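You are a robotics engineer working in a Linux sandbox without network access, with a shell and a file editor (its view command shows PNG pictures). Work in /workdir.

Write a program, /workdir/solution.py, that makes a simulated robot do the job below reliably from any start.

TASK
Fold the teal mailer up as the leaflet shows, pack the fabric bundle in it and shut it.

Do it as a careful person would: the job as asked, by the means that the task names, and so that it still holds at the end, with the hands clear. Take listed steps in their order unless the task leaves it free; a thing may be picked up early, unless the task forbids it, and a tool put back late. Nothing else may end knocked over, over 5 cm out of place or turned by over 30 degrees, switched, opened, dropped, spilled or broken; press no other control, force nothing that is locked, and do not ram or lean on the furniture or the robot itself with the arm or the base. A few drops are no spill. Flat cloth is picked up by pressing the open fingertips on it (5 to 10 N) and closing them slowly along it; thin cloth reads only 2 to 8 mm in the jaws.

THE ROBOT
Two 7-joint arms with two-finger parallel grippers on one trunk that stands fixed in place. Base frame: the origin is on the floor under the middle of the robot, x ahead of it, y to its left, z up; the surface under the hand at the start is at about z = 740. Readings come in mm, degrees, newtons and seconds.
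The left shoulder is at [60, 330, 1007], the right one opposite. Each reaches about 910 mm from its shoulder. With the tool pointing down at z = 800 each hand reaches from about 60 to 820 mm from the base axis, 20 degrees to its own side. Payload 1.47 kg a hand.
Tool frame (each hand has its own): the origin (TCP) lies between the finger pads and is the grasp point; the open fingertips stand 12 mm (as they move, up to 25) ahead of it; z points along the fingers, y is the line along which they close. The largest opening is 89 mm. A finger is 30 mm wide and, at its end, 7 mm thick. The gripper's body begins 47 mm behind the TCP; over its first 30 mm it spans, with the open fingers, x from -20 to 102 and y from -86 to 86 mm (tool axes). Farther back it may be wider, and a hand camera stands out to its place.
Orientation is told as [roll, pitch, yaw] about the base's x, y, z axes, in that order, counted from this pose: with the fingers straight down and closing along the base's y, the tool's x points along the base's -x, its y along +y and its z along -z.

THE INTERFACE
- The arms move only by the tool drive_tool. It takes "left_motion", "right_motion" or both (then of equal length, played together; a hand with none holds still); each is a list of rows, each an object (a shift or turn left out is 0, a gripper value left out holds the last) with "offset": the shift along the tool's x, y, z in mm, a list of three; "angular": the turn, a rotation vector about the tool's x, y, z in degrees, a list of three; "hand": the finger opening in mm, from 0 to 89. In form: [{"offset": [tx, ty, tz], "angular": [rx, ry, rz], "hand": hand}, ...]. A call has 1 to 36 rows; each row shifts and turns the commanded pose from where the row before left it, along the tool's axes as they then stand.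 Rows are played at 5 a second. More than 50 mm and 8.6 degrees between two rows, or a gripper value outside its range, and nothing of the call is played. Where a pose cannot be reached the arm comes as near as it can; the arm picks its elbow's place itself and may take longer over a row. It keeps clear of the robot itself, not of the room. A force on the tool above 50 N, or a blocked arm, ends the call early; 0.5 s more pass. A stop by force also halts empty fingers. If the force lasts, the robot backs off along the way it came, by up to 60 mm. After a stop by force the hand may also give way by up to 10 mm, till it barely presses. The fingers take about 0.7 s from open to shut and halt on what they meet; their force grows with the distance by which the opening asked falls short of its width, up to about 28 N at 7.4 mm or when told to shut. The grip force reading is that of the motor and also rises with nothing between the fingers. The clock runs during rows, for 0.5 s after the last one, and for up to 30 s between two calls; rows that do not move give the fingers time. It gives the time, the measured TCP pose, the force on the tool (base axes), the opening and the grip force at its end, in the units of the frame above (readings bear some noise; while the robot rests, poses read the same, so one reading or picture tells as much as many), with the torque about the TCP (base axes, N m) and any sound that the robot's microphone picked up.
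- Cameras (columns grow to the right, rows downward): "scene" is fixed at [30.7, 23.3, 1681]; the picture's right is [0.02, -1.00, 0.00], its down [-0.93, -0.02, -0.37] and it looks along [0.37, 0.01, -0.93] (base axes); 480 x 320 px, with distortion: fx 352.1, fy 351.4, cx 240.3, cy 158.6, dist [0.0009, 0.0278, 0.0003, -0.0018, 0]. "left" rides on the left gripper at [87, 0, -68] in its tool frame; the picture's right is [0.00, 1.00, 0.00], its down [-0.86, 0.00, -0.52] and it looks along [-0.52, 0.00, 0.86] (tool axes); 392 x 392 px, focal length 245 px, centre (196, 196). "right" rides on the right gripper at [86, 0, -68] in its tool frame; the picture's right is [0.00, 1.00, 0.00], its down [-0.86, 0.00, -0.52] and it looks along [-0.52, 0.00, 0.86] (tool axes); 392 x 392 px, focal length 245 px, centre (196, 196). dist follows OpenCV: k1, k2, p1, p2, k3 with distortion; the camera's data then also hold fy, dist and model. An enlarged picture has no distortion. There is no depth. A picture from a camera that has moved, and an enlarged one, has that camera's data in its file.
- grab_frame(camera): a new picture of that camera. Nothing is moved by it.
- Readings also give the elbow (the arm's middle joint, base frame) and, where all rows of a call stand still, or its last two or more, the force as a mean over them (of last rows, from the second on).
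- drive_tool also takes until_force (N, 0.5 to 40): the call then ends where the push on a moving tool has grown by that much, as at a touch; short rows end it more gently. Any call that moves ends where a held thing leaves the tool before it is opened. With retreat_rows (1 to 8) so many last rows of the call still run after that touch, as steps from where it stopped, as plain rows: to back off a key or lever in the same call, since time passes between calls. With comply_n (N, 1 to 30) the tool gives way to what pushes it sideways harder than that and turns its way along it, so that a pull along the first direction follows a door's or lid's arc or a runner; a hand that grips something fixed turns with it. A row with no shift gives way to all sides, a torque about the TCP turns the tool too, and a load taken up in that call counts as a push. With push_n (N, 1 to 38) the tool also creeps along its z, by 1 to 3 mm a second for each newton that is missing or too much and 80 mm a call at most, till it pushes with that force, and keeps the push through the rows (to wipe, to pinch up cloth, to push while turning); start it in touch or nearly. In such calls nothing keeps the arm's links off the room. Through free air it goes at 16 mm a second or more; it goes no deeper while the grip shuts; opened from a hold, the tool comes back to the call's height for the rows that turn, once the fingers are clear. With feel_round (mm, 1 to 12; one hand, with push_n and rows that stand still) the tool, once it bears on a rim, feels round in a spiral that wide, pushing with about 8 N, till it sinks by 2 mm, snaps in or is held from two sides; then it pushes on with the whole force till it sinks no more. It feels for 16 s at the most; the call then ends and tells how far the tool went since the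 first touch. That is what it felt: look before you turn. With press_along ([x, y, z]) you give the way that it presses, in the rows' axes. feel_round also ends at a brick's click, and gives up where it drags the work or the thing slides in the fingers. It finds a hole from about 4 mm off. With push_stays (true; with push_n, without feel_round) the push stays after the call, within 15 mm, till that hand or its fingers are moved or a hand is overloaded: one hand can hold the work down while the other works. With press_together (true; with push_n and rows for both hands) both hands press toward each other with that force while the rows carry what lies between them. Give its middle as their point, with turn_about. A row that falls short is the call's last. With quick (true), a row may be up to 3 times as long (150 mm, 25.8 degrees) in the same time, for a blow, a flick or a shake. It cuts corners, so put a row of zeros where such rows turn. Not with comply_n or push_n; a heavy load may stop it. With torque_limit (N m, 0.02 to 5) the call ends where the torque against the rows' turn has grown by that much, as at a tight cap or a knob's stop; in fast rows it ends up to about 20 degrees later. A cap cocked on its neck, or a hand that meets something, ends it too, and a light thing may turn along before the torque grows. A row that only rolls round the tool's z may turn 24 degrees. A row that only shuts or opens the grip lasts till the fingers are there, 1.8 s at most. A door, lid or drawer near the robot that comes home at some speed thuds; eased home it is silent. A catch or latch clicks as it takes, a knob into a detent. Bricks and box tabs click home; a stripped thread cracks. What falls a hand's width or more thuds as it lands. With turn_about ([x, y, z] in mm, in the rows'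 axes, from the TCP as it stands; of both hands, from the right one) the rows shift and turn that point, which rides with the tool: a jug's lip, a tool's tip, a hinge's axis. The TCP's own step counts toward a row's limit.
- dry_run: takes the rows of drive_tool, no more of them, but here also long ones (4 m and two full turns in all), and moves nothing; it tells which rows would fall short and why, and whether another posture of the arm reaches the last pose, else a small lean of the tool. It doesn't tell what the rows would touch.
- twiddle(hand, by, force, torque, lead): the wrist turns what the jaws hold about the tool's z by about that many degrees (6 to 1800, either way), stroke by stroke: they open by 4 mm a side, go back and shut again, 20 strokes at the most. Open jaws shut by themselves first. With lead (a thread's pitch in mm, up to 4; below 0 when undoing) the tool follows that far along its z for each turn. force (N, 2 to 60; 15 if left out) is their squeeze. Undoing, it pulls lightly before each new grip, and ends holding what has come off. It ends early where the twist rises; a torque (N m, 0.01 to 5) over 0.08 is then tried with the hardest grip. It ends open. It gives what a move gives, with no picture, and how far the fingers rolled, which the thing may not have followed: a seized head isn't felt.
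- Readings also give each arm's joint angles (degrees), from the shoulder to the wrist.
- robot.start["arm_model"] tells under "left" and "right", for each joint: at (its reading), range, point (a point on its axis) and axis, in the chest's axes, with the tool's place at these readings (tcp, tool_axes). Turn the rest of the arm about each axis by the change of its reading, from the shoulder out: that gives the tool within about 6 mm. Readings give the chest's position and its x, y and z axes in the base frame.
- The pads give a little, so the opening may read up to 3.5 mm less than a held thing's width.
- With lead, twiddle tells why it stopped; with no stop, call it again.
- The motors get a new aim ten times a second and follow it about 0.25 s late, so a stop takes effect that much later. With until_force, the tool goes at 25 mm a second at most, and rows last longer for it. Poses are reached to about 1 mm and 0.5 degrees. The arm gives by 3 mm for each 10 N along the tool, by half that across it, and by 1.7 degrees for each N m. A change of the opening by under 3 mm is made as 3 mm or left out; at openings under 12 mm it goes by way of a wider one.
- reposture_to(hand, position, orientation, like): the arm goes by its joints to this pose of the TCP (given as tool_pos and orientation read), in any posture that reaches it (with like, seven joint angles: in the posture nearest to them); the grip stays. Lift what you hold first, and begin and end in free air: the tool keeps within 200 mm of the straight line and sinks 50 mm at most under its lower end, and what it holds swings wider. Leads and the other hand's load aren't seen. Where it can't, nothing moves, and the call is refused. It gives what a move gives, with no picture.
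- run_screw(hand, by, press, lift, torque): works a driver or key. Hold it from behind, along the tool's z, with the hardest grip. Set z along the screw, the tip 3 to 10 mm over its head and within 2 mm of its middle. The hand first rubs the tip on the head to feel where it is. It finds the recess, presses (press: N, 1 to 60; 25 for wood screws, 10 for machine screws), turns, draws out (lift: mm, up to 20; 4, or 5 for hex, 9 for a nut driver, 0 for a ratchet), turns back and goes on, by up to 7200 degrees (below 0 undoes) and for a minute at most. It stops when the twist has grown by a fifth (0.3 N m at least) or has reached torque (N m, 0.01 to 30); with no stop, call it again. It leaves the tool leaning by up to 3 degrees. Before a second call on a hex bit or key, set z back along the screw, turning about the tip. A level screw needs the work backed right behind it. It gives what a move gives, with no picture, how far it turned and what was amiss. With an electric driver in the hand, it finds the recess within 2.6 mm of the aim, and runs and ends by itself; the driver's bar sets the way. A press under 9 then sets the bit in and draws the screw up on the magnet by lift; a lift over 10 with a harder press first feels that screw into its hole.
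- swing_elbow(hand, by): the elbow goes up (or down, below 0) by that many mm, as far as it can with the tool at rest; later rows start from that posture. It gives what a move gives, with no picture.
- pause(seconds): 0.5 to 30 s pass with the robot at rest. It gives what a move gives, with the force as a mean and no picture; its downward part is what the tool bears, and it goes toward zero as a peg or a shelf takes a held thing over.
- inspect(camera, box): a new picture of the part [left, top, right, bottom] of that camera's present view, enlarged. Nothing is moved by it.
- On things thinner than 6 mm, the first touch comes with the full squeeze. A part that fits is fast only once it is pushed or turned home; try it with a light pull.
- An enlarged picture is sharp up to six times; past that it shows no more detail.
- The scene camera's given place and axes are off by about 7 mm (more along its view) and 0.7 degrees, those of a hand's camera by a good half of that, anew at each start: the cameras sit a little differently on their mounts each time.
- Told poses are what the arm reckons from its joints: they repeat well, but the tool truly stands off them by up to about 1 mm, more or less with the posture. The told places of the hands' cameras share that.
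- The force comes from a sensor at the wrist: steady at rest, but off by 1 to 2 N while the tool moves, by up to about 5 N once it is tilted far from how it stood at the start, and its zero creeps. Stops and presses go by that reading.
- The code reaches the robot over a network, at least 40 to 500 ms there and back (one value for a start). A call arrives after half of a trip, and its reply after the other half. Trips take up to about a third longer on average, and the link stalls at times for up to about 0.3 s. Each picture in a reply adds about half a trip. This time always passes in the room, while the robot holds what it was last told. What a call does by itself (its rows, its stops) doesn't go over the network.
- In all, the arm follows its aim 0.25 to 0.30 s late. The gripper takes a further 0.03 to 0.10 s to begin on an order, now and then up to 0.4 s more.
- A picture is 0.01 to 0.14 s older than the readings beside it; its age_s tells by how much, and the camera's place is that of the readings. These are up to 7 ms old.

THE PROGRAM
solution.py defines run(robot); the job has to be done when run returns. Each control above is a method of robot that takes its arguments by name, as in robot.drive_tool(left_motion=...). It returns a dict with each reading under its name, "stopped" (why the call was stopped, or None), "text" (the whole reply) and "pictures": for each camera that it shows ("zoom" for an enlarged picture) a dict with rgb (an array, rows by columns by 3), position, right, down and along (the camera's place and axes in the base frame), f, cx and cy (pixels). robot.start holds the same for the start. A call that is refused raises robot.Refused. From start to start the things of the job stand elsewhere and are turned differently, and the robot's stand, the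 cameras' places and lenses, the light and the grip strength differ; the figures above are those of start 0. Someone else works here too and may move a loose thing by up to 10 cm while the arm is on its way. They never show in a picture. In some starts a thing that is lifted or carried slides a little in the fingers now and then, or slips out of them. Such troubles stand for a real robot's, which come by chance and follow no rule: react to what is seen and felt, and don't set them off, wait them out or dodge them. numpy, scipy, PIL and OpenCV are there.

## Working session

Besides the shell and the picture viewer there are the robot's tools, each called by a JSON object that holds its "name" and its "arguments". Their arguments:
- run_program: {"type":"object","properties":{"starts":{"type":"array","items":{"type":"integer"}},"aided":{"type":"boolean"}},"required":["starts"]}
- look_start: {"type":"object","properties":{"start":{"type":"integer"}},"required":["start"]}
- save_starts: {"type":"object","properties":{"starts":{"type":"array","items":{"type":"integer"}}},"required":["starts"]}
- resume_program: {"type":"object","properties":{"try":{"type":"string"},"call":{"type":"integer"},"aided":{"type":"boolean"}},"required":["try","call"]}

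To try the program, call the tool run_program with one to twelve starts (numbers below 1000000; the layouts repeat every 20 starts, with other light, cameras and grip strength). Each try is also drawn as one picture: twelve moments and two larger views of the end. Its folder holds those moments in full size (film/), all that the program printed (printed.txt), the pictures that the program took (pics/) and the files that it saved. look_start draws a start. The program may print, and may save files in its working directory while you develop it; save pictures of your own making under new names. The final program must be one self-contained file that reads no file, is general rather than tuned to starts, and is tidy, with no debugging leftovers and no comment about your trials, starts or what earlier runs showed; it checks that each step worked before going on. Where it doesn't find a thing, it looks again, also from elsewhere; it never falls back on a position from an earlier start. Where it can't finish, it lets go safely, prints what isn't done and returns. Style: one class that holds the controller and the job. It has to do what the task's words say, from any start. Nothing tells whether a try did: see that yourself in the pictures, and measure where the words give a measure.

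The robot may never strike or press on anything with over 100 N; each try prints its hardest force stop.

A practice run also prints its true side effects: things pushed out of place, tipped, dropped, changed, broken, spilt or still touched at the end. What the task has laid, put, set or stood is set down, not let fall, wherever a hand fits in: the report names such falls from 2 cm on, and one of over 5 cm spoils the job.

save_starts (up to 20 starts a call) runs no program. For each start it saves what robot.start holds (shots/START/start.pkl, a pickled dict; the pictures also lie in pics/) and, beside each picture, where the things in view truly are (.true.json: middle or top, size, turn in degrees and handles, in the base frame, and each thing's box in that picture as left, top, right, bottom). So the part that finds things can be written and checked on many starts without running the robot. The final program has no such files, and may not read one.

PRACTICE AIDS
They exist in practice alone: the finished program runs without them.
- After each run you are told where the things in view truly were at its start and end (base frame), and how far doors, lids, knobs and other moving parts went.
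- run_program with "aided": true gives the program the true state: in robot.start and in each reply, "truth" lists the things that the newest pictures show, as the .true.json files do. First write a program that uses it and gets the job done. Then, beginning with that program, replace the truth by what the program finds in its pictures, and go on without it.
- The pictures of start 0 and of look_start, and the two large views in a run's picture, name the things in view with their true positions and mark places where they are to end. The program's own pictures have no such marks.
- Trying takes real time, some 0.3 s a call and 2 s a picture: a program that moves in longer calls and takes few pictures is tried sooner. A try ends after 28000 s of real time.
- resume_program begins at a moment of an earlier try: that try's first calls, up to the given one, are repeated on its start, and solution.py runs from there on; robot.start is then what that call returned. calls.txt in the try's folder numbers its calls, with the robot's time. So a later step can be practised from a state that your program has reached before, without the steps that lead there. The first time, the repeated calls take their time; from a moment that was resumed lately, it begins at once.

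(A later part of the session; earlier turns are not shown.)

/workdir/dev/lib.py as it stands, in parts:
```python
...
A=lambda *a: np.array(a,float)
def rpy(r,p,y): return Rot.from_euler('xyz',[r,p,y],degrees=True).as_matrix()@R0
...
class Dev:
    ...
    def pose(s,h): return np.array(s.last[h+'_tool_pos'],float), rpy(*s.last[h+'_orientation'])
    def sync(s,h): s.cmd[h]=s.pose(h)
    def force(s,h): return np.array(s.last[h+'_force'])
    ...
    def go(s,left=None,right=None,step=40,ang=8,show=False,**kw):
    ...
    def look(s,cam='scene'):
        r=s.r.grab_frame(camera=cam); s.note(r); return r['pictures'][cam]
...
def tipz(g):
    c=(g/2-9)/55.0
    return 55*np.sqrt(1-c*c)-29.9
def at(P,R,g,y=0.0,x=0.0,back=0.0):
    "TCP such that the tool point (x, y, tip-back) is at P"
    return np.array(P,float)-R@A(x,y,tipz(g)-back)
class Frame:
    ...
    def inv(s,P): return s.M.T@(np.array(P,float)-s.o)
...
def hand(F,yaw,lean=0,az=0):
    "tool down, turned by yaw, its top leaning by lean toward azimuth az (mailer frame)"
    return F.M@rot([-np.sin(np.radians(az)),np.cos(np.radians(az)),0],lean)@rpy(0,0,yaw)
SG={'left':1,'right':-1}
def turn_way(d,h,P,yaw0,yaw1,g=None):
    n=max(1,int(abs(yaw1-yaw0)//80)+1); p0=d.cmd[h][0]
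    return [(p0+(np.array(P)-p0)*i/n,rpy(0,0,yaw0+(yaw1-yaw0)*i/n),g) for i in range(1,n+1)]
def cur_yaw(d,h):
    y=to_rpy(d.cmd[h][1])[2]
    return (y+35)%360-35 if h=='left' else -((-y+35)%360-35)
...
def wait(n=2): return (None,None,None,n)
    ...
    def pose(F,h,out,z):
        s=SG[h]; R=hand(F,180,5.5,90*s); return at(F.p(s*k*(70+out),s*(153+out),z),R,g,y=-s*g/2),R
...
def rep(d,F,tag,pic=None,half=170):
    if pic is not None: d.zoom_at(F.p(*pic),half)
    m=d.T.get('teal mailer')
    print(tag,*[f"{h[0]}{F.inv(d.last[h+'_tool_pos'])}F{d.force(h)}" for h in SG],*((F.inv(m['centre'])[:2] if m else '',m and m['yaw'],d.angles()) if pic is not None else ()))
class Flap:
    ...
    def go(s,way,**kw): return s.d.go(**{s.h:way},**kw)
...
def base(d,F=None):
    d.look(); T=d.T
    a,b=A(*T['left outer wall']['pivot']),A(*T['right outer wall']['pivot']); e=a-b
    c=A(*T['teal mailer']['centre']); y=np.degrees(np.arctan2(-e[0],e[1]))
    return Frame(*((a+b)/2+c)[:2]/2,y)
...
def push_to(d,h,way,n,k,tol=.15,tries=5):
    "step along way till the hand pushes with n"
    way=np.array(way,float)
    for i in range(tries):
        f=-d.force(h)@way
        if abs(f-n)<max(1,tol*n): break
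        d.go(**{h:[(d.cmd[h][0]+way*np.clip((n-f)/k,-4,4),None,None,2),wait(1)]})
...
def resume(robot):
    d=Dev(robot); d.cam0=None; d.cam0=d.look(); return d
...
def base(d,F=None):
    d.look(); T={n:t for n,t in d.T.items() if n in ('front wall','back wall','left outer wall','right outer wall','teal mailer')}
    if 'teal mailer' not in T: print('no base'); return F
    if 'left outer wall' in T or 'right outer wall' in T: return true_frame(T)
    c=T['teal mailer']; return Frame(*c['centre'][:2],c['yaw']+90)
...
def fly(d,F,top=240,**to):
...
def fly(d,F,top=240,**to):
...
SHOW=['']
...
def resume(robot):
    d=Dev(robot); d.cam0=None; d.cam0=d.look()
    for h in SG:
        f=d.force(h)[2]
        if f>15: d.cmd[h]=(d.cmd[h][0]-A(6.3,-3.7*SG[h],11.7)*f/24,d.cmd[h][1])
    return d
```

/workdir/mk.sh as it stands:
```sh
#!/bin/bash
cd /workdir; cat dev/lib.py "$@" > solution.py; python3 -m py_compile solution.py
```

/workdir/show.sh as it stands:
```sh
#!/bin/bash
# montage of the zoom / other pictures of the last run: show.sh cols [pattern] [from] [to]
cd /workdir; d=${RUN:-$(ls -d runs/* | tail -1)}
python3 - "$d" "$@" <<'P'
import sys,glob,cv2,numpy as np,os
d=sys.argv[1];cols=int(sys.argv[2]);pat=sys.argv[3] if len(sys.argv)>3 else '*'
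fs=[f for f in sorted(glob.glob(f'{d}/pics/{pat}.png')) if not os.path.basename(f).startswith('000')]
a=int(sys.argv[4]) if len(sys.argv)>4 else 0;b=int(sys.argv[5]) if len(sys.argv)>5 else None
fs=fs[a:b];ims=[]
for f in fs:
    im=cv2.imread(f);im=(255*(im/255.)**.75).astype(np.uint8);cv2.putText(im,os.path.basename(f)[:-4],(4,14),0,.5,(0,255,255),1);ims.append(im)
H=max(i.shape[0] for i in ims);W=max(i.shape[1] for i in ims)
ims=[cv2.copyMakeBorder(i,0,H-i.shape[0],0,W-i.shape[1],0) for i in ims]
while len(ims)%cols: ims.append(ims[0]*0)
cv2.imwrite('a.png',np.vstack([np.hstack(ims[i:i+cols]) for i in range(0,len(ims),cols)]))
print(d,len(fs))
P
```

```bash
cd /workdir && tail -45 runs/051_start15/log.txt | head -14 | cut -c1-200; python3 - <<'E'
import cv2,numpy as np
a=[cv2.resize(cv2.imread(f'runs/051_start15/pics/{n}_scene.png'),None,fx=1.6,fy=1.6) for n in (335,348)]
cv2.imwrite('a.png',np.hstack(a))
E
cat shots/15/pics/000_scene.true.json | python3 -c "
import json,sys
for t in json.load(sys.stdin):
    if 'bundle' in t['name'] or 'leaf' in t['name']: print(t)"
```

```text
1 t552.0 l* [-0.6  0.5 -0.6] F[ 0.7 -0.2 -0.2] g35.2 r  [ 6.   3.6 11.3] F[-0.9 -1.7 22.2] g0.0
2 t556.2 l* [-1.3  0.9 -0. ] F[-0.2  0.5  1.2] g0.0 r  [ 6.1  3.6 11.3] F[-1.  -1.6 22.9] g0.0
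3 t559.7 l* [-1.6  0.4 -0.8] F[ 0.9 -0.4  0.1] g0.0 r  [ 6.2  3.6 11.2] F[-0.9 -1.8 23.2] g0.0
4 t562.8 l  [-0.4  0.5 -0.5] F[ 0.5 -0.2 -0.1] g0.0 r* [ 4.1 -0.6 -1.5] F[ 0.4 -0.1  0.6] g8.0
5 t565.4 l* [-0.2  0.8 -0.1] F[ 0.6  0.4 -0.4] g0.0 r  [ 4.3 -0.3 -2. ] F[0.  0.  0.5] g8.0
6 t571.1 l  [-0.6  0.8 -0.3] F[ 0.4  0.1 -0.1] g0.0 r* [ 3.9 -0.1  4.8] F[-1.3  3.1  8.7] g85.2
7 t573.2 l  [-0.5  0.7 -0.3] F[0.3 0.1 0. ] g0.0 r* [ 4.2 -1.3  2.8] F[1.5 0.9 5.1] g42.8
8 t578.2 l  [-0.4  0.6 -0.3] F[ 0.4  0.1 -0.3] g0.0 r* [ 4.6 -0.9 -2.1] F[ 0.3 -0.2  0.7] g40.0
9 t580.9 l  [-0.4  0.7 -0.3] F[ 0.5  0.1 -0.2] g0.0 r* [ 3.8 -1.7 -2. ] F[0.2 0.1 0.8] g40.0
10 t583.4 l  [-0.4  0.7 -0.3] F[ 0.4  0.4 -0.1] g0.0 r* [ 4.4 -1.7 -1.9] F[-0.1  0.   0.9] g40.0
11 t586.0 l  [-0.4  0.7 -0.3] F[ 0.7  0.2 -0.3] g0.0 r* [ 4.3 -1.8 -1.9] F[0.  0.  0.8] g59.2
12 t589.0 l  [-0.5  0.6 -0.3] F[ 0.2  0.1 -0.2] g0.0 r* [ 4.4 -0.9 -1.4] F[0.4 0.2 1. ] g59.2
13 t591.8 l* [-1.   0.6 -0.8] F[ 0.7  0.1 -0.4] g0.0 r  [ 4.8 -0.8 -1.5] F[ 0.4 -0.1  0.7] g59.2
14 t598.1 l* [ 1.3 -0.5  0.9] F[ 0.4  0.3 -0.2] g88.8 r  [ 4.4 -0.8 -1.5] F[0.  0.1 0.8] g59.2Traceback (most recent call last):
  File "<string>", line 4, in <module>
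    if 'bundle' in t['name'] or 'leaf' in t['name']: print(t)
                   ~^^^^^^^^
TypeError: string indices must be integers, not 'str'
```

View /workdir/a.png

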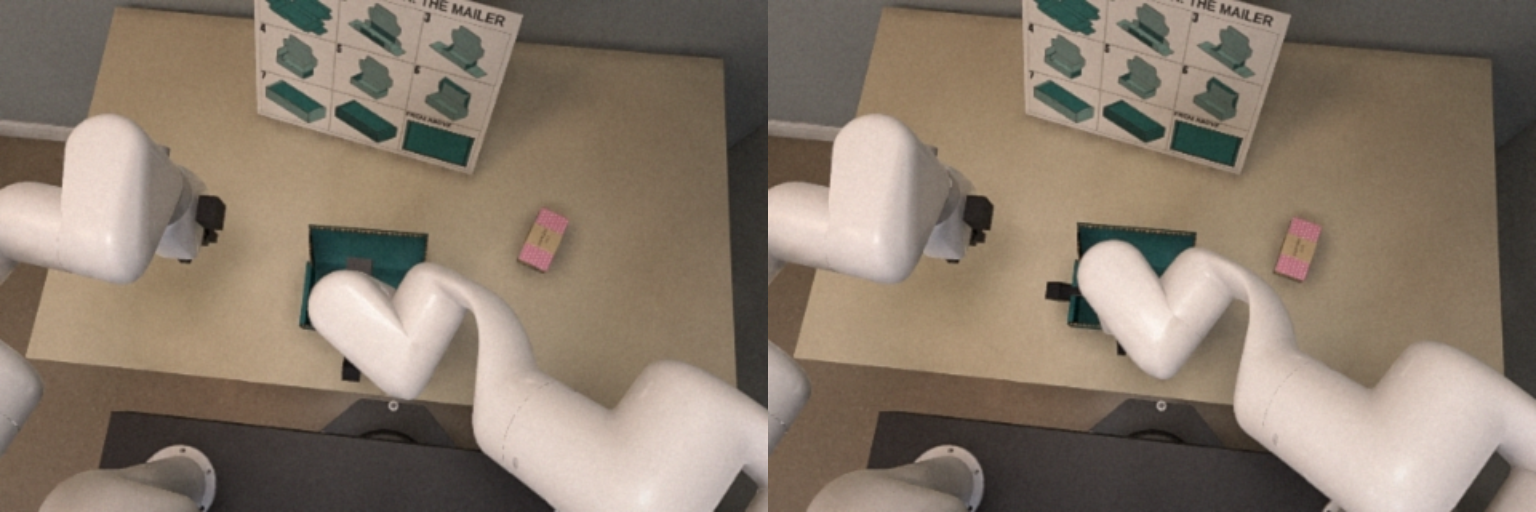

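```bash
cd /workdir && cat > dev/s5.py <<'E'
def bundle(d,F,h='right'):
    see=(0,0,50); go=lambda p: d.go(**{h:p})
    def find(cam):
        d.look(cam); b=d.T['fabric bundle']; print('bundle',b['centre'],b['yaw']); return A(*b['centre']),-((-b['yaw']+10)%180-10)
    B,yaw=find('scene')
    go([(F.p(-20,-100,220),None)]+turn_way(d,h,A(B[0],B[1],860),cur_yaw(d,h),yaw,84)+[wait(1)]); d.sync(h)
    B,yaw=find(h)
    go([(A(B[0],B[1],800),rpy(0,0,yaw)),(A(B[0],B[1],740+14+tipz(52)),None,None,4)]); print(d.force(h))
    go([(None,None,40,4)]); print('grip',d.last[h+'_opening'],d.last[h+'_finger_force']); find(h)
    R=hand(F,-90,3,180); P=lambda u,z: (at(F.p(u,0,z+14),R,52),R)
    go([(A(B[0],B[1],860),None),(F.p(-25,-170,125),hand(F,-90)),P(-25,75)+(None,5),P(-3,55)+(None,2),wait(1)]); rep(d,F,'over',see)
    go([P(0,12)+(None,5),wait(1)]); rep(d,F,'low',see)
    go([P(0,4)+(None,3),wait(1)]); rep(d,F,'down',see)
    go([(None,None,59,3)]); rep(d,F,'open',see)
    go([P(-3,50)+(None,4),P(-30,110),(F.p(-30,-200,150),None)]); rep(d,F,'out',see); b=d.T.get('fabric bundle'); print(F.inv(b['centre']),b['yaw'],b['tilt'])
def lid_point(lam,rho,tau=0,r=0,off=1.5):
    "point on the outer face: (u, z)"
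    l,t=np.radians(lam),np.radians(lam-tau); n=t if r else l
    return A(54.5-rho*np.cos(l)-r*np.cos(t)+off*np.sin(n),48.5+rho*np.sin(l)+r*np.sin(t)+off*np.cos(n))
def shut_way(F,h,lam0,r=28):
    out=[]; s=SG[h]
    steps=[(lam0,35,r+4),(lam0,50,r+4),(lam0-3,60,r+2),(lam0-6,70,r),(lam0-9,80,r),(lam0-12,90,r),(lam0-16,97,r)]+[(l,np.interp(l,(30,60),(108,100)),r) for l in range(85,16,-4)]
    for lam,tau,r in steps:
        lean=np.interp(lam,(25,60,75,110),(15,8,-3,-28)); R=hand(F,-90,lean,180); q=lid_point(lam,104.7,tau,r); n=A(np.sin(np.radians(lam)),np.cos(np.radians(lam)))
        y=A(np.cos(np.radians(lean)),np.sin(np.radians(lean))); g=float(np.clip(((lid_point(lam,0)-q)@n+2.5)/(y@n),10,60))
        if lam>70: g=max(g,36)
        out.append((at(F.p(q[0],0,q[1]),R,g,y=-g/2),R,g,lam,tau))
    return out
def shut(d,F,lam0,h='left',o='right'):
    see=(10,0,80); W=shut_way(F,h,lam0); go=lambda p=None,q=None: d.go(**{h:p,o:q}); s=SG[o]
    R=hand(F,180,30,0); S=lambda u,z=30,v=0: (at(F.p(u,v*s,z),R,89,x=-15),R,89); w=lambda a,b: [x[:3] for x in W[a:b]]+[wait(1)]
    fly(d,F,top=150,**{o:(S(110,60,190),180*s)}); d.sync(h)
    go([(F.p(40,0,260),None),(W[0][0]+A(0,0,20),)+W[0][1:3],(W[0][0]+A(0,0,10),)+W[0][1:3],wait(1)]); rep(d,F,'ready',see)
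    for a,b in ((0,4),(4,7),(7,12),(12,13),(13,17),(17,21),(21,23),(23,25)):
        a==12 and go(None,[S(110,50),S(70)+(2,),S(56.5)+(3,)]); go(w(a,b)); rep(d,F,f'{W[b-1][3]:.0f}/{W[b-1][4]:.0f} g{d.last[h+"_opening"]}',see)
    p=d.cmd[h][0]; go([(p+F.M@A(-9,0,2),None,None,3),(p+F.M@A(-12,0,50),None,None,4),wait(2)]); rep(d,F,'off',see)
    R=hand(F,-90); P=lambda z: (at(F.p(-36,0,z),R,0),R,0)
    go([P(100)+(4,),P(80),P(48)+(8,),wait(1)]); rep(d,F,'press',see); push_to(d,h,(0,0,-1),12,2.4); rep(d,F,'press',see)
    go([P(60)+(4,),P(150)],[S(80)+(2,),S(110,50),S(110,150)]); d.r.pause(seconds=3); rep(d,F,'done',see)
E
cat > dev/m.py <<'E'
def run(robot):
    SHOW[0]="^(L|TF|.LW|BW|FW)$"
    d=resume(robot); F=base(d); bundle(d,F); F=base(d); shut(d,F,90.8-d.T['lid']['now'])
E
./mk.sh dev/s1.py dev/s2.py dev/s3.py dev/s4.py dev/s5.py dev/m.py
```

```text
(no output)
```

{"name": "resume_program", "arguments": {"try": "051_start15", "call": 280, "aided": true}}

```text
start 15: the program ran to its end; ended at 647 s after 49 calls; force stops 0; side effects: none; picture: runs/052_start15/film.png
truly, at the start (base frame, mm): teal mailer middle [398.0, 80.0, 741.0], turned -92.0 degrees; fabric bundle middle [529.0, -235.0, 755.0], turned 160.0 degrees; teal mailer inside top [402.0, 80.0, 743.0], turned -92.0 degrees; teal mailer left outer wall middle [402.0, 207.0, 741.0], turned to 0.0 degrees (shut 90.0, open 0.0); teal mailer left back ear middle [478.0, 201.0, 741.0], turned to 0.0 degrees (shut 90.0, open 0.0); teal mailer left wall top middle [403.0, 234.0, 741.0], turned to 0.0 degrees (shut 90.0, open 0.0); teal mailer left inner wall middle [403.0, 260.0, 741.0], turned to 0.0 degrees (shut 90.0, open 0.0); teal mailer left front ear middle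 [325.0, 206.0, 741.0], turned to -0.0 degrees (shut 90.0, open 0.0); teal mailer back wall middle [475.0, 78.0, 741.0], turned to -0.0 degrees (shut 90.0, open 0.0); teal mailer right inner wall middle [392.0, -100.0, 741.0], turned to 0.0 degrees (shut 90.0, open 0.0); teal mailer left lid wing middle [556.0, 184.0, 741.0], turned to 0.0 degrees (shut 90.0, open 0.0); teal mailer right wall top middle [393.0, -74.0, 741.0], turned to 0.0 degrees (shut 90.0, open 0.0); teal mailer front wall middle [320.0, 83.0, 741.0], turned to 0.0 degrees (shut 90.0, open 0.0); teal mailer right back ear middle [470.0, -45.0, 741.0], turned to 0.0 degrees (shut 90.0, open 0.0); teal mailer right outer wall middle [394.0, -47.0, 741.0], turned to 0.0 degrees (shut 90.0, open 0.0); teal mailer lid middle [551.0, 75.0, 741.0], turned to -0.0 degrees (shut 90.0, open 0.0)
truly, at the end (base frame, mm): teal mailer middle [357.0, 51.0, 741.0], turned -84.0 degrees; fabric bundle middle [520.0, -151.0, 755.0], turned 165.0 degrees; teal mailer tuck flap middle [308.0, 46.0, 854.0], turned to 41.1 degrees (shut 90.0, open 0.0); teal mailer lid middle [369.0, 52.0, 822.0], turned to 49.9 degrees (shut 90.0, open 0.0); teal mailer left lid wing middle [348.0, 140.0, 810.0], turned to 98.0 degrees (shut 90.0, open 0.0); teal mailer right lid wing middle [367.0, -40.0, 810.0], turned to 91.3 degrees (shut 90.0, open 0.0); teal mailer left wall top middle [346.0, 151.0, 788.0], turned to 92.9 degrees (shut 90.0, open 0.0); teal mailer front wall middle [303.0, 46.0, 765.0], turned to 90.8 degrees (shut 90.0, open 0.0); teal mailer back wall middle [410.0, 57.0, 765.0], turned to 91.1 degrees (shut 90.0, open 0.0); teal mailer right wall top middle [367.0, -48.0, 788.0], turned to 91.1 degrees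 (shut 90.0, open 0.0); teal mailer left inner wall middle [347.0, 147.0, 765.0], turned to 86.2 degrees (shut 90.0, open 0.0); teal mailer left outer wall middle [346.0, 154.0, 765.0], turned to 89.4 degrees (shut 90.0, open 0.0); teal mailer left back ear middle [376.0, 154.0, 763.0], turned to 89.5 degrees (shut 90.0, open 0.0); teal mailer right inner wall middle [366.0, -45.0, 765.0], turned to 88.0 degrees (shut 90.0, open 0.0); teal mailer right outer wall middle [367.0, -52.0, 765.0], turned to 89.4 degrees (shut 90.0, open 0.0); leaflet middle [779.0, 83.0, 873.0], turned -101.0 degrees
truly, parts that move: teal mailer left outer wall turns from 90 (shut) to 0 (open) degrees: 0 at the start, 0 to 89.4 on the way, 89.4 at the end; teal mailer left back ear turns from 90 (shut) to 0 (open) degrees: 0 at the start, 0 to 89.5 on the way, 89.5 at the end; teal mailer left wall top turns from 90 (shut) to 0 (open) degrees: 0 at the start, 0 to 93 on the way, 92.9 at the end; teal mailer left inner wall turns from 90 (shut) to 0 (open) degrees: 0 at the start, 0 to 86.2 on the way, 86.2 at the end; teal mailer left front ear turns from 90 (shut) to 0 (open) degrees: -0 at the start, -0 to -0 on the way, -0 at the end; teal mailer back wall turns from 90 (shut) to 0 (open) degrees: -0 at the start, -0 to 91.6 on the way, 91.1 at the end; teal mailer right inner wall turns from 90 (shut) to 0 (open) degrees: 0 at the start, 0 to 88 on the way, 88 at the end; teal mailer left lid wing turns from 90 (shut) to 0 (open) degrees: 0 at the start, 0 to 168.7 on the way, 98 at the end
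  0.9 93. ]F[ 0.  -0.1  0.9] [0.1 0. ] -89.0 BW=89 FW=90 LLW=98 L=-19 RLW=91 TF=41
low l[ 39.6 220.6 239.5]F[ 0.4  0.  -0.4] r[-1.2  1.  49.2]F[-0.1 -0.2  0.8] [0.1 0. ] -89.0 BW=89 FW=90 LLW=98 L=-19 RLW=91 TF=41
down l[ 39.6 220.6 239.4]F[ 0.3  0.1 -0.2] r[-1.4  1.1 41.1]F[ 0.4 -0.2  0.7] [0.1 0. ] -89.0 BW=89 FW=90 LLW=98 L=-19 RLW=91 TF=41
open l[ 39.6 220.6 239.4]F[ 0.3  0.1 -0.3] r[-1.4  1.2 41.3]F[ 0.4 -0.2  0.7] [0.1 0. ] -89.0 BW=89 FW=90 LLW=98 L=-19 RLW=91 TF=41
out l[ 39.7 220.7 239.4]F[ 0.4  0.2 -0.1] r[ -30.6 -199.4  150.2]F[0.2 0.  0.6] [0.1 0. ] -89.0 BW=89 FW=90 LLW=98 L=-19 RLW=91 TF=41
[ 125.9 -215.1   15. ] 165.0 0
reposture right 600.1 [26.6, -17.5, 1.0, 124.4, 0.3, 73.1, 26.1]
ready l[110.2   0.2 201.5]F[ 0.7 -0.2  0.2] r[ 129.1 -190.2   62.3]F[-0.2 -0.2  1.1] [-0.2  0. ] -89.0 BW=89 FW=90 LLW=98 L=-19 RLW=91 TF=41
104/70 g36.0 l[ 83.   -0.6 183. ]F[0.8 0.2 1.4] r[ 129.  -190.2   62.2]F[-0.1 -0.2  1.1] [-1.2  0. ] -89.0 BW=90 FW=90 LLW=98 L=-10 RLW=91 TF=58
94/97 g36.4 l[ 57.5   0.1 173.7]F[0.7 0.4 4.9] r[ 128.9 -190.2   62.2]F[0.  0.  1.2] [-1.2  0. ] -89.0 BW=91 FW=90 LLW=98 L=-1 RLW=91 TF=86
69/100 g33.5 l[  7.3  -0.6 160.6]F[-0.9 -1.1  4.6] r[ 129.  -190.3   62.3]F[-0.2 -0.2  1.6] [-0.2 -1. ] -89.0 BW=91 FW=90 LLW=98 L=24 RLW=91 TF=90
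65/100 g34.0 l[ -0.2  -0.3 156.4]F[-1.6  0.5  5.7] r[75.1  0.6 31.7]F[0.1 0.2 1.2] [-0.2 -1. ] -89.0 BW=91 FW=90 LLW=98 L=28 RLW=91 TF=90
49/103 g37.6 l[-20.2  -0.6 134.3]F[-2.7  0.7  4.6] r[75.8  0.5 31.6]F[2.  0.2 1.4] [ 1.8 -1. ] -89.0 BW=92 FW=90 LLW=98 L=45 RLW=91 TF=88
33/107 g41.2 l[-30.5  -0.8 107.8]F[-4.4 -0.4  3.2] r[76.4  0.  32.2]F[3.9 0.7 0.9] [ 2.8 -1.1] -89.0 BW=92 FW=90 LLW=98 L=60 RLW=91 TF=92
25/108 g49.2 l[-31.3  -0.7  93.2]F[-4.6  0.   2.5] r[76.9 -0.1 32.4]F[4.4 0.7 1.3] [ 3.8 -1.1] -89.0 BW=92 FW=90 LLW=98 L=69 RLW=91 TF=89
17/108 g60.4 l[-27.9  -0.6  79. ]F[-5.4  0.2  3.2] r[77.2 -0.2 32.6]F[4.9 1.  1. ] [ 3.8 -1.1] -89.0 BW=92 FW=90 LLW=98 L=76 RLW=91 TF=84
off l[-35.9   0.1 129.6]F[0.2 0.9 0.4] r[74.9  0.2 31.8]F[-0.2  0.3  1.6] [ 0.8 -0. ] -89.0 BW=92 FW=90 LLW=98 L=52 RLW=91 TF=56
press l[-36.   -0.4  77.6]F[-3.5  3.3 12.4] r[74.9  0.2 31.9]F[0.2 0.4 1.2] [ 1.8 -1. ] -89.0 BW=92 FW=91 LLW=98 L=86 RLW=91 TF=38
press l[-36.   -0.4  77.6]F[-3.5  3.3 12.4] r[74.9  0.2 31.9]F[0.2 0.4 1.2] [ 1.8 -1. ] -89.0 BW=92 FW=91 LLW=98 L=86 RLW=91 TF=38
done l[-36.8   0.4 174.8]F[ 0.1  0.1 -0.1] r[109.6  15.6 160.9]F[-0.1  0.4  0.7] [-32.4  -9.3] -84.0 BW=91 FW=91 LLW=98 L=50 RLW=91 TF=41
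```

```bash
cd /workdir && head -8 runs/052_start15/printed.txt; ./show.sh 4 '*' 0 24
```

```text
bundle [529.0, -235.0, 755.0] 160.0
bundle [529.0, -235.0, 755.0] 160.0
[ 0.2 -0.1  1.1]
grip 39.6 0.0
bundle [520.0, -151.0, 755.0] 165.0
over l[ 39.6 220.6 239.5]F[ 0.5  0.  -0.3] r[-3.9  0.9 93. ]F[ 0.  -0.1  0.9] [0.1 0. ] -89.0 BW=89 FW=90 LLW=98 L=-19 RLW=91 TF=41
low l[ 39.6 220.6 239.5]F[ 0.4  0.  -0.4] r[-1.2  1.  49.2]F[-0.1 -0.2  0.8] [0.1 0. ] -89.0 BW=89 FW=90 LLW=98 L=-19 RLW=91 TF=41
down l[ 39.6 220.6 239.4]F[ 0.3  0.1 -0.2] r[-1.4  1.1 41.1]F[ 0.4 -0.2  0.7] [0.1 0. ] -89.0 BW=89 FW=90 LLW=98 L=-19 RLW=91 TF=41
runs/052_start15 24
```

View /workdir/a.png

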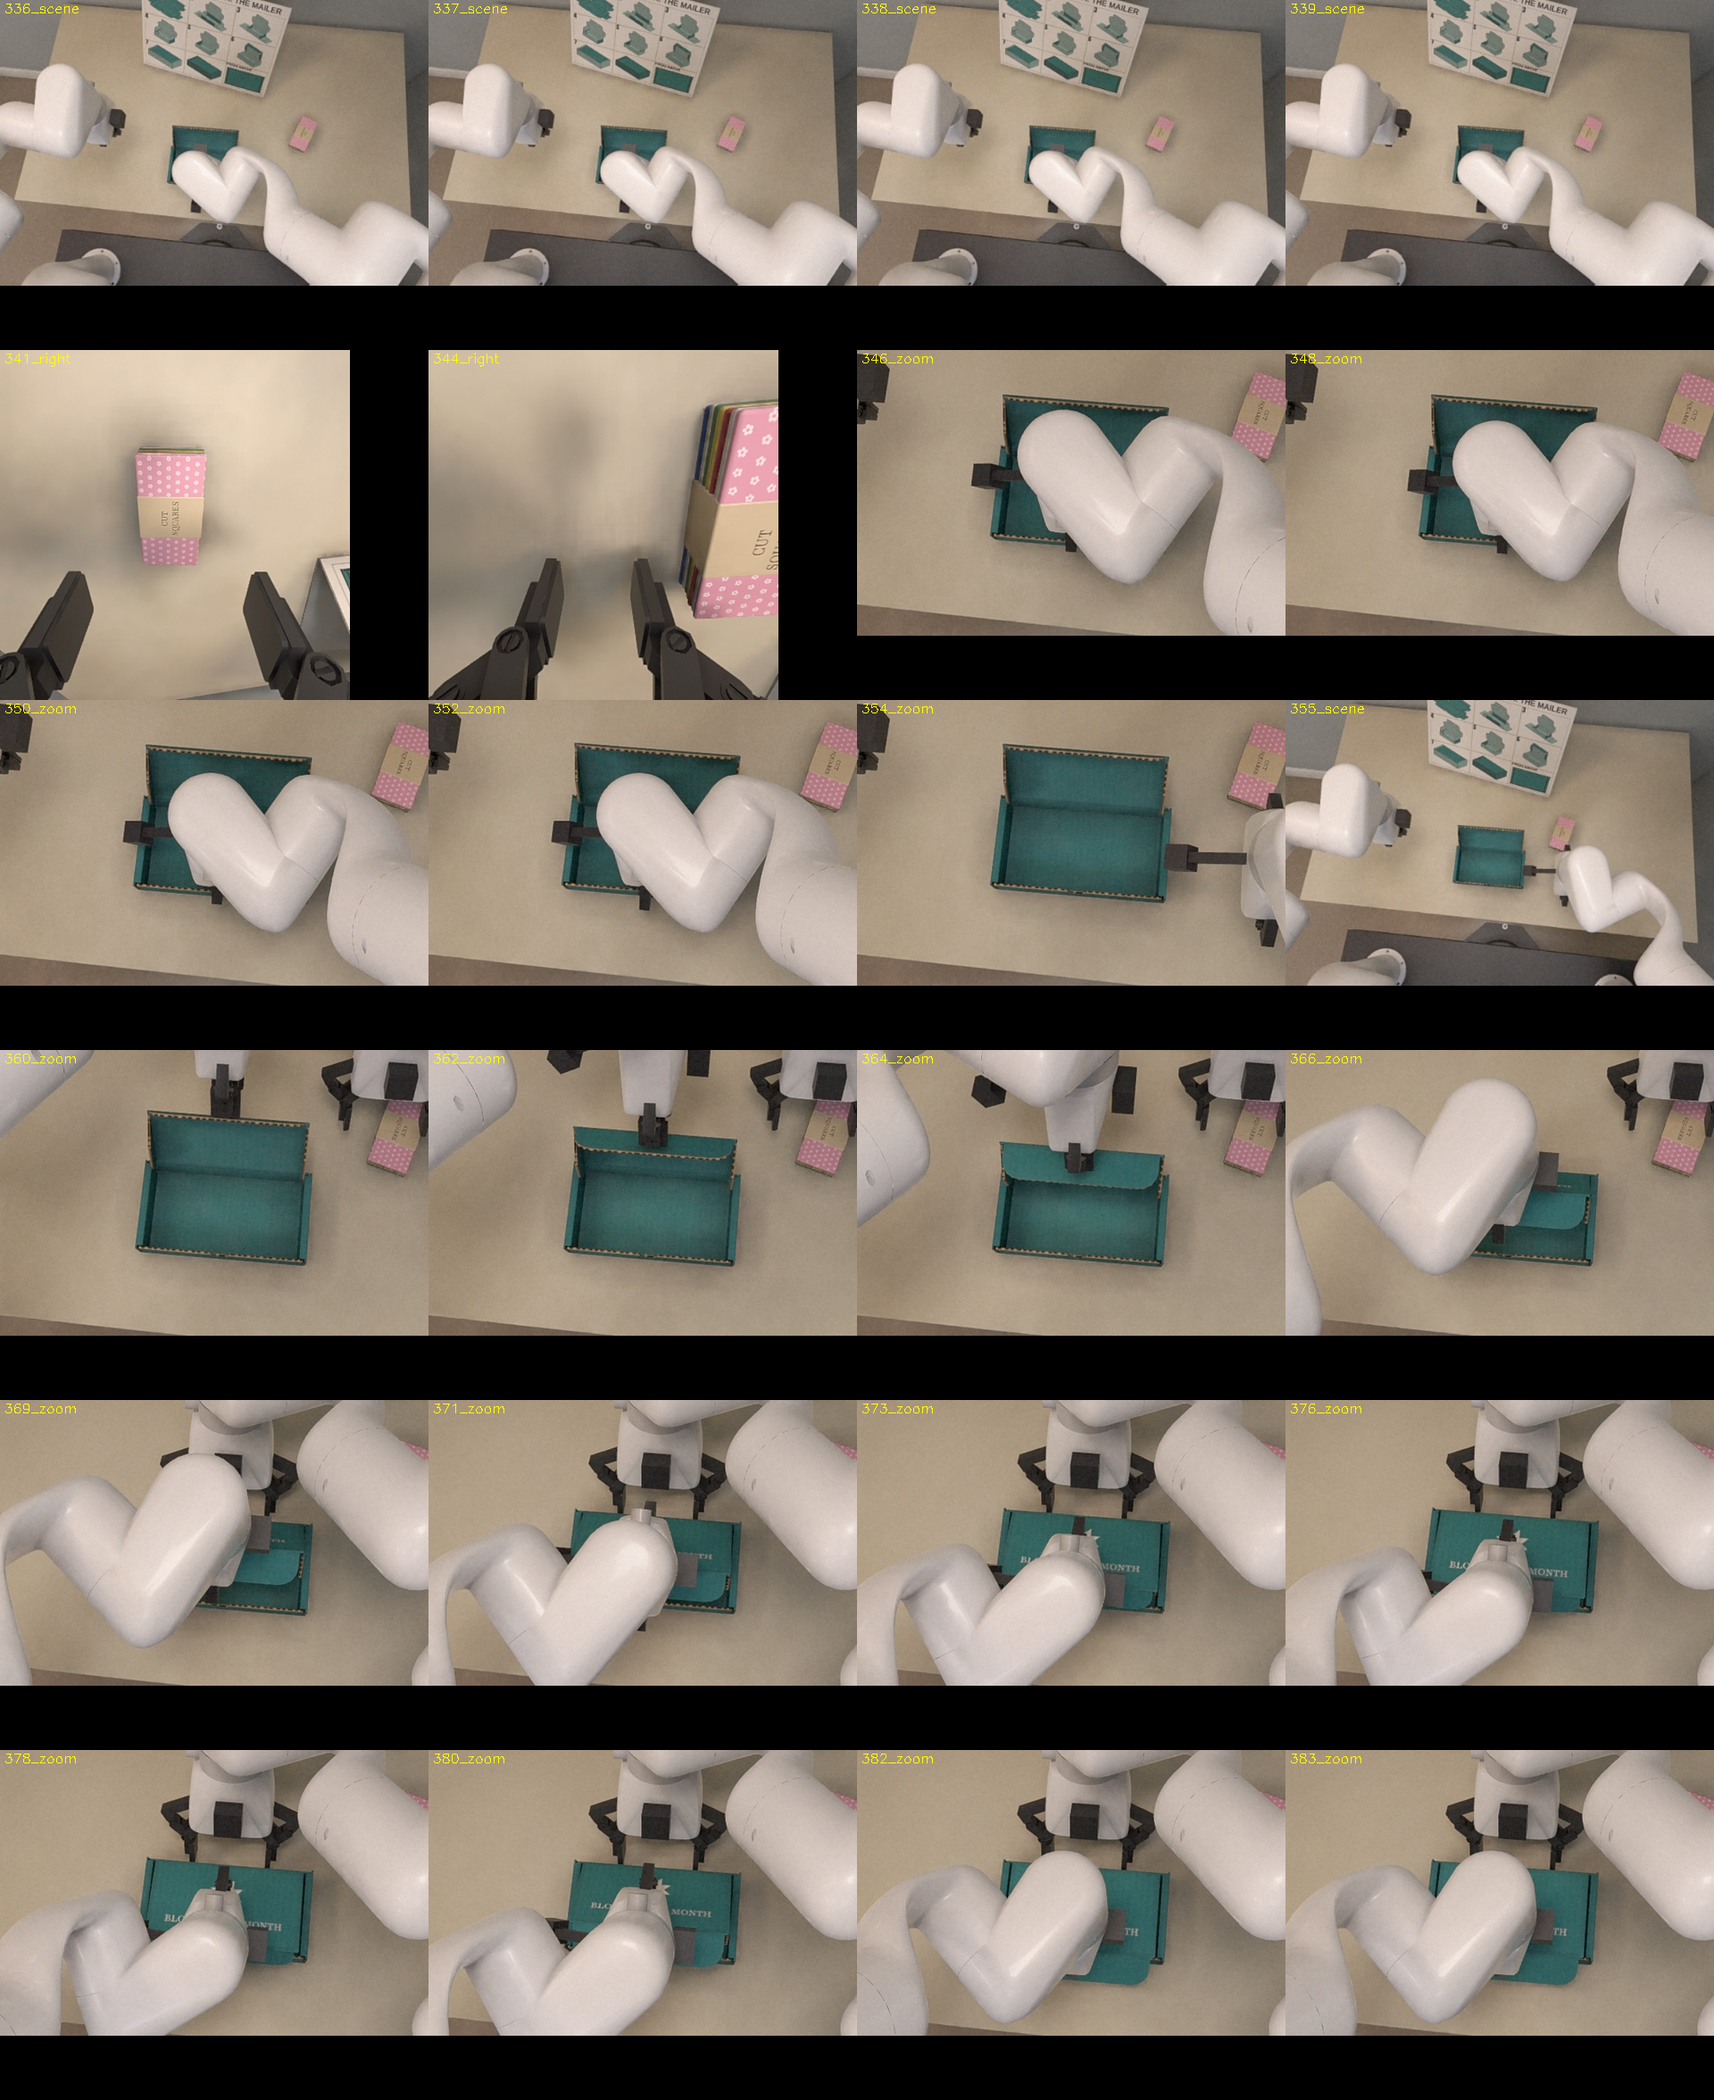

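```bash
cd /workdir
cat > dev/s5.py <<'E'
def bundle(d,F,h='right'):
    see=(0,0,50); go=lambda p: d.go(**{h:p})
    def find(cam):
        d.look(cam); b=d.T['fabric bundle']; print('bundle',b['centre'],b['yaw']); return A(*b['centre']),-((-b['yaw']+10)%180-10)
    B,yaw=find('scene')
    go([(F.p(-20,-100,220),None)]+turn_way(d,h,A(B[0],B[1],860),cur_yaw(d,h),yaw,84)+[wait(1)]); d.sync(h)
    for i in range(3):
        B,yaw=find(h)
        go([(A(B[0],B[1],810),rpy(0,0,yaw),84),(A(B[0],B[1],740+14+tipz(52)),None,None,4)]); print(d.force(h))
        C,_=find(h)
        if np.linalg.norm(C-B)<6 and d.force(h)[2]<3: break
        go([(A(B[0],B[1],860),None)])
    go([(None,None,40,4)]); print('grip',d.last[h+'_opening'],d.last[h+'_finger_force'])
    R=hand(F,-90,3,180); P=lambda u,z: (at(F.p(u,0,z+14),R,52),R)
    go([(A(B[0],B[1],860),None),(F.p(-25,-170,125),hand(F,-90)),P(-25,75)+(None,5),P(-3,55)+(None,2),wait(1)]); rep(d,F,'over',see)
    go([P(0,12)+(None,5),wait(1)]); rep(d,F,'low',see)
    go([P(0,4)+(None,3),wait(1)]); rep(d,F,'down',see)
    go([(None,None,59,3)]); rep(d,F,'open',see)
    go([P(-3,50)+(None,4),P(-30,110),(F.p(-30,-200,150),None)]); rep(d,F,'out',see); b=d.T.get('fabric bundle'); print(F.inv(b['centre']),b['yaw'],b['tilt'])
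def lid_point(lam,rho,tau=0,r=0,off=1.5):
    "point on the outer face: (u, z)"
    l,t=np.radians(lam),np.radians(lam-tau); n=t if r else l
    return A(54-rho*np.cos(l)-r*np.cos(t)+off*np.sin(n),48.5+rho*np.sin(l)+r*np.sin(t)+off*np.cos(n))
def nip(F,lam,tau,r,deep=0):
    lean=np.interp(lam,(25,60,75,110),(17,8,-3,-28)); R=hand(F,-90,lean,180); q=lid_point(lam,104.7,tau,r); n=A(np.sin(np.radians(lam)),np.cos(np.radians(lam)))
    y=A(np.cos(np.radians(lean)),np.sin(np.radians(lean))); g=float(np.clip(((lid_point(lam,0)-q)@n+2.5)/(y@n),10,60))
    if lam>70: g=max(g,36)
    q=q+deep*A(n[1],-n[0])
    return at(F.p(q[0],0,q[1]),R,g,y=-g/2),R,g
def tip(d,F,h,x=0,y=0):
    p,R=d.pose(h); g=d.last[h+'_opening']; return F.inv(p+R@A(x,y*g/2,tipz(g)))[::2]
def shut(d,F,lam0,h='left',o='right'):
    see=(10,0,80); go=lambda p=None,q=None: d.go(**{h:p,o:q}); s=SG[o]; r=23
    R=hand(F,180,30,0); S=lambda u,z=30,v=0: (at(F.p(u,v*s,z),R,89,x=-15),R,89)
    fly(d,F,top=150,**{o:(S(110,60,190),180*s)}); d.sync(h)
    W=[nip(F,*k) for k in [(lam0,35,34),(lam0-2,48,33),(lam0-6,58,30),(lam0-10,68,27),(lam0-13,80,25),(lam0-16,92,24),(lam0-20,102,r)]]
    go([(F.p(40,0,260),None),(W[0][0]+A(0,0,20),)+W[0][1:3],(W[0][0]+A(0,0,10),)+W[0][1:3],wait(1)])
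    go(W+[wait(1)]); rep(d,F,'folded',see)
    tau=lambda l: np.interp(l,(14,21,45,70),(108,115,115,108)); deep=0
    go([nip(F,l,tau(l),r) for l in range(85,64,-4)]+[wait(1)]); rep(d,F,'65',see)
    go(None,[S(110,50),S(70)+(2,),S(56.5)+(3,)])
    for ls in ((61,57,53,49,45),(42,39,36),(33,30),(27,24,21),(18,15)):
        go([nip(F,l,tau(l),r,deep) for l in ls]+[wait(1)]); l=ls[-1]
        hinge=A(tip(d,F,o,x=-15)[0]-2,48.5); miss=np.linalg.norm(tip(d,F,h,y=-1)-hinge)-np.linalg.norm(lid_point(l,104.7,tau(l),r)-A(54,48.5))
        rep(d,F,f'{l}/{tau(l):.0f} deep{deep:.1f} miss{miss:.1f} g{d.last[h+"_opening"]}',see); deep+=np.clip(miss,-2,6)
    def rear(lam,rho,lean,g,z=0):
        R=hand(F,-90,lean,180); q=lid_point(lam,rho); return at(F.p(q[0]+3,0,q[1]+z),R,g,y=g/2),R,g
    go([rear(15,56,13,52),rear(14,58,8,62),rear(12,62,4,76),rear(10,66,0,89),wait(1)]); rep(d,F,'open',see)
    go([rear(7,70,0,89),rear(4,74,0,89),rear(2,78,0,89),rear(0,80,0,89),rear(0,80,0,89,-3),wait(1)]); rep(d,F,'press',see)
    push_to(d,h,(0,0,-1),15,2.4); rep(d,F,'press',see)
    go([rear(0,80,0,89,3)+(3,),rear(0,80,0,89,20)+(4,),rear(0,80,0,89,120)],[S(80)+(2,),S(110,50),S(110,150)]); rep(d,F,'off',see); d.r.pause(seconds=5); rep(d,F,'done',see)
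E
./mk.sh dev/s1.py dev/s2.py dev/s3.py dev/s4.py dev/s5.py dev/m.py
```

```text
(no output)
```

{"name": "resume_program", "arguments": {"try": "051_start15", "call": 280, "aided": true}}

```text
start 15: the program ran to its end; ended at 656 s after 55 calls; force stops 0; side effects: none; picture: runs/053_start15/film.png
truly, at the start (base frame, mm): teal mailer middle [398.0, 80.0, 741.0], turned -92.0 degrees; fabric bundle middle [529.0, -235.0, 755.0], turned 160.0 degrees; teal mailer inside top [402.0, 80.0, 743.0], turned -92.0 degrees; teal mailer left outer wall middle [402.0, 207.0, 741.0], turned to 0.0 degrees (shut 90.0, open 0.0); teal mailer left back ear middle [478.0, 201.0, 741.0], turned to 0.0 degrees (shut 90.0, open 0.0); teal mailer left wall top middle [403.0, 234.0, 741.0], turned to 0.0 degrees (shut 90.0, open 0.0); teal mailer left inner wall middle [403.0, 260.0, 741.0], turned to 0.0 degrees (shut 90.0, open 0.0); teal mailer left front ear middle [325.0, 206.0, 741.0], turned to -0.0 degrees (shut 90.0, open 0.0); teal mailer back wall middle [475.0, 78.0, 741.0], turned to -0.0 degrees (shut 90.0, open 0.0); teal mailer right inner wall middle [392.0, -100.0, 741.0], turned to 0.0 degrees (shut 90.0, open 0.0); teal mailer left lid wing middle [556.0, 184.0, 741.0], turned to 0.0 degrees (shut 90.0, open 0.0); teal mailer right wall top middle [393.0, -74.0, 741.0], turned to 0.0 degrees (shut 90.0, open 0.0); teal mailer front wall middle [320.0, 83.0, 741.0], turned to 0.0 degrees (shut 90.0, open 0.0); teal mailer right back ear middle [470.0, -45.0, 741.0], turned to 0.0 degrees (shut 90.0, open 0.0); teal mailer right outer wall middle [394.0, -47.0, 741.0], turned to 0.0 degrees (shut 90.0, open 0.0); teal mailer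 lid middle [551.0, 75.0, 741.0], turned to -0.0 degrees (shut 90.0, open 0.0)
truly, at the end (base frame, mm): teal mailer middle [373.0, 59.0, 741.0], turned -89.0 degrees; teal mailer lid middle [373.0, 59.0, 786.0], turned to 91.0 degrees (shut 90.0, open 0.0); teal mailer front wall middle [319.0, 58.0, 765.0], turned to 89.0 degrees (shut 90.0, open 0.0); teal mailer tuck flap middle [322.0, 58.0, 764.0], turned to 88.4 degrees (shut 90.0, open 0.0); teal mailer back wall middle [426.0, 61.0, 765.0], turned to 91.5 degrees (shut 90.0, open 0.0); teal mailer left wall top middle [371.0, 160.0, 788.0], turned to 92.9 degrees (shut 90.0, open 0.0); teal mailer right wall top middle [375.0, -41.0, 788.0], turned to 91.1 degrees (shut 90.0, open 0.0); teal mailer left lid wing middle [371.0, 149.0, 770.0], turned to 98.0 degrees (shut 90.0, open 0.0); teal mailer right lid wing middle [375.0, -32.0, 769.0], turned to 91.3 degrees (shut 90.0, open 0.0); teal mailer left inner wall middle [371.0, 156.0, 765.0], turned to 86.2 degrees (shut 90.0, open 0.0); teal mailer right inner wall middle [375.0, -37.0, 765.0], turned to 88.0 degrees (shut 90.0, open 0.0); teal mailer left outer wall middle [371.0, 163.0, 765.0], turned to 89.4 degrees (shut 90.0, open 0.0); teal mailer right outer wall middle [375.0, -44.0, 765.0], turned to 89.4 degrees (shut 90.0, open 0.0); leaflet middle [779.0, 83.0, 873.0], turned -101.0 degrees
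truly, parts that move: teal mailer left outer wall turns from 90 (shut) to 0 (open) degrees: 0 at the start, 0 to 89.4 on the way, 89.4 at the end; teal mailer left back ear turns from 90 (shut) to 0 (open) degrees: 0 at the start, 0 to 0 on the way, 0 at the end; teal mailer left wall top turns from 90 (shut) to 0 (open) degrees: 0 at the start, 0 to 92.9 on the way, 92.9 at the end; teal mailer left inner wall turns from 90 (shut) to 0 (open) degrees: 0 at the start, 0 to 86.2 on the way, 86.2 at the end; teal mailer left front ear turns from 90 (shut) to 0 (open) degrees: -0 at the start, -0 to -0 on the way, -0 at the end; teal mailer back wall turns from 90 (shut) to 0 (open) degrees: -0 at the start, -0 to 91.6 on the way, 91.5 at the end; teal mailer right inner wall turns from 90 (shut) to 0 (open) degrees: 0 at the start, 0 to 88 on the way, 88 at the end; teal mailer left lid wing turns from 90 (shut) to 0 (open) degrees: 0 at the start, 0 to 98.1 on the way, 98 at the end
e [520.0, -152.0, 755.0] 165.0
grip 52.0 27.1
over l[ 39.3 220.6 239.6]F[ 0.   0.2 -0.3] r[-3.9 -0.1 89.5]F[0.2 0.  0.4] [ 0.2 -0. ] -89.0 BW=89 FW=90 LLW=98 L=-19 RLW=91 TF=41
low l[ 39.3 220.6 239.6]F[ 0.2  0.2 -0.1] r[-2.  -0.4 47.7]F[0.1 0.  0.3] [ 0.2 -0. ] -89.0 BW=89 FW=90 LLW=98 L=-19 RLW=91 TF=41
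down l[ 39.3 220.6 239.6]F[ 0.3  0.1 -0.3] r[-1.5  0.1 40.3]F[0.1 0.4 1.8] [ 0.2 -0. ] -89.0 BW=89 FW=90 LLW=98 L=-20 RLW=91 TF=41
open l[ 39.3 220.6 239.6]F[ 0.3  0.3 -0.3] r[-1.6  0.  39.4]F[ 0.1 -0.2  0.9] [ 2.2 -0.1] -88.0 BW=89 FW=90 LLW=98 L=-19 RLW=91 TF=41
out l[ 39.3 220.7 239.5]F[ 0.3  0.7 -0.3] r[ -30.2 -199.9  149.6]F[0.4 0.  1.2] [ 2.2 -0.1] -88.0 BW=89 FW=90 LLW=98 L=-19 RLW=91 TF=41
[ 1.2 -1.  18. ] 92.0 0
reposture right 605.6 [27.2, -16.8, 0.3, 123.8, 0.0, 73.1, 25.7]
folded l[ 54.1  -0.4 171.7]F[ 0.3 -0.3  4.8] r[ 129.1 -190.1   63.7]F[ 0.2 -0.1  1.4] [0.  0.4] -88.0 BW=91 FW=90 LLW=98 L=-1 RLW=91 TF=94
65 l[  3.1  -0.5 156.6]F[-1.  -0.3  4.7] r[ 129.1 -190.1   63.8]F[0.3 0.  1.3] [0.  0.4] -88.0 BW=91 FW=90 LLW=98 L=23 RLW=91 TF=101
45/115 deep0.0 miss4.1 g31.6 l[-21.5  -0.3 129.7]F[-1.9  0.5  4.1] r[76.6  0.3 34.5]F[ 0.8 -0.2  1.5] [3.  0.3] -88.0 BW=92 FW=90 LLW=98 L=43 RLW=91 TF=100
36/115 deep4.1 miss1.6 g33.2 l[-26.2  -0.2 114.5]F[-4.3  0.8  5.4] r[77.3  0.2 34.5]F[2.5 0.2 2.2] [4.  0.3] -88.0 BW=92 FW=90 LLW=98 L=52 RLW=91 TF=107
30/115 deep5.7 miss0.4 g36.4 l[-27.9  -0.3 103.6]F[-4.3 -0.1  3.3] r[77.4  0.2 34.5]F[2.8 0.4 2.3] [4.  0.3] -88.0 BW=92 FW=90 LLW=98 L=59 RLW=91 TF=109
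21/115 deep6.1 miss0.9 g42.0 l[-29.   -0.4  88.9]F[-4.4 -0.5  2.3] r[77.7  0.2 34.5]F[3.3 0.7 2. ] [5.  0.3] -89.0 BW=92 FW=90 LLW=98 L=67 RLW=91 TF=107
15/109 deep7.0 miss0.9 g50.0 l[-27.7  -0.2  79.1]F[-5.  -0.5  2.4] r[77.8  0.1 34.5]F[3.6 0.8 1.8] [5.  0.3] -89.0 BW=92 FW=90 LLW=98 L=73 RLW=91 TF=103
open l[-52.4  -0.3  74.7]F[ 1.8 -0.2  2.5] r[76.5  0.3 33.6]F[0.1 0.5 1.3] [-4.  -0.5] -89.0 BW=92 FW=89 LLW=98 L=75 RLW=91 TF=100
press l[-67.7  -0.4  61.2]F[2.1 1.5 3.9] r[76.4  0.4 33.6]F[0.2 0.6 1.3] [-17.   -0.1] -89.0 BW=92 FW=89 LLW=98 L=89 RLW=91 TF=91
press l[-64.1  -1.2  55.4]F[ 3.6  3.  14.2] r[76.4  0.4 33.6]F[0.  0.5 1.5] [-18.   -1.1] -89.0 BW=92 FW=89 LLW=98 L=91 RLW=91 TF=88
off l[-68.8  -0.  181.8]F[ 0.3 -0.1 -0.5] r[128.8  -1.3 152.7]F[0.2 0.1 1.5] [-18.   -1.1] -89.0 BW=92 FW=89 LLW=98 L=91 RLW=91 TF=88
done l[-68.8  -0.  181.8]F[ 0.3 -0.1 -0.5] r[128.8  -1.3 152.7]F[0.2 0.1 1.5] [-18.   -1.1] -89.0 BW=92 FW=89 LLW=98 L=91 RLW=91 TF=88
```

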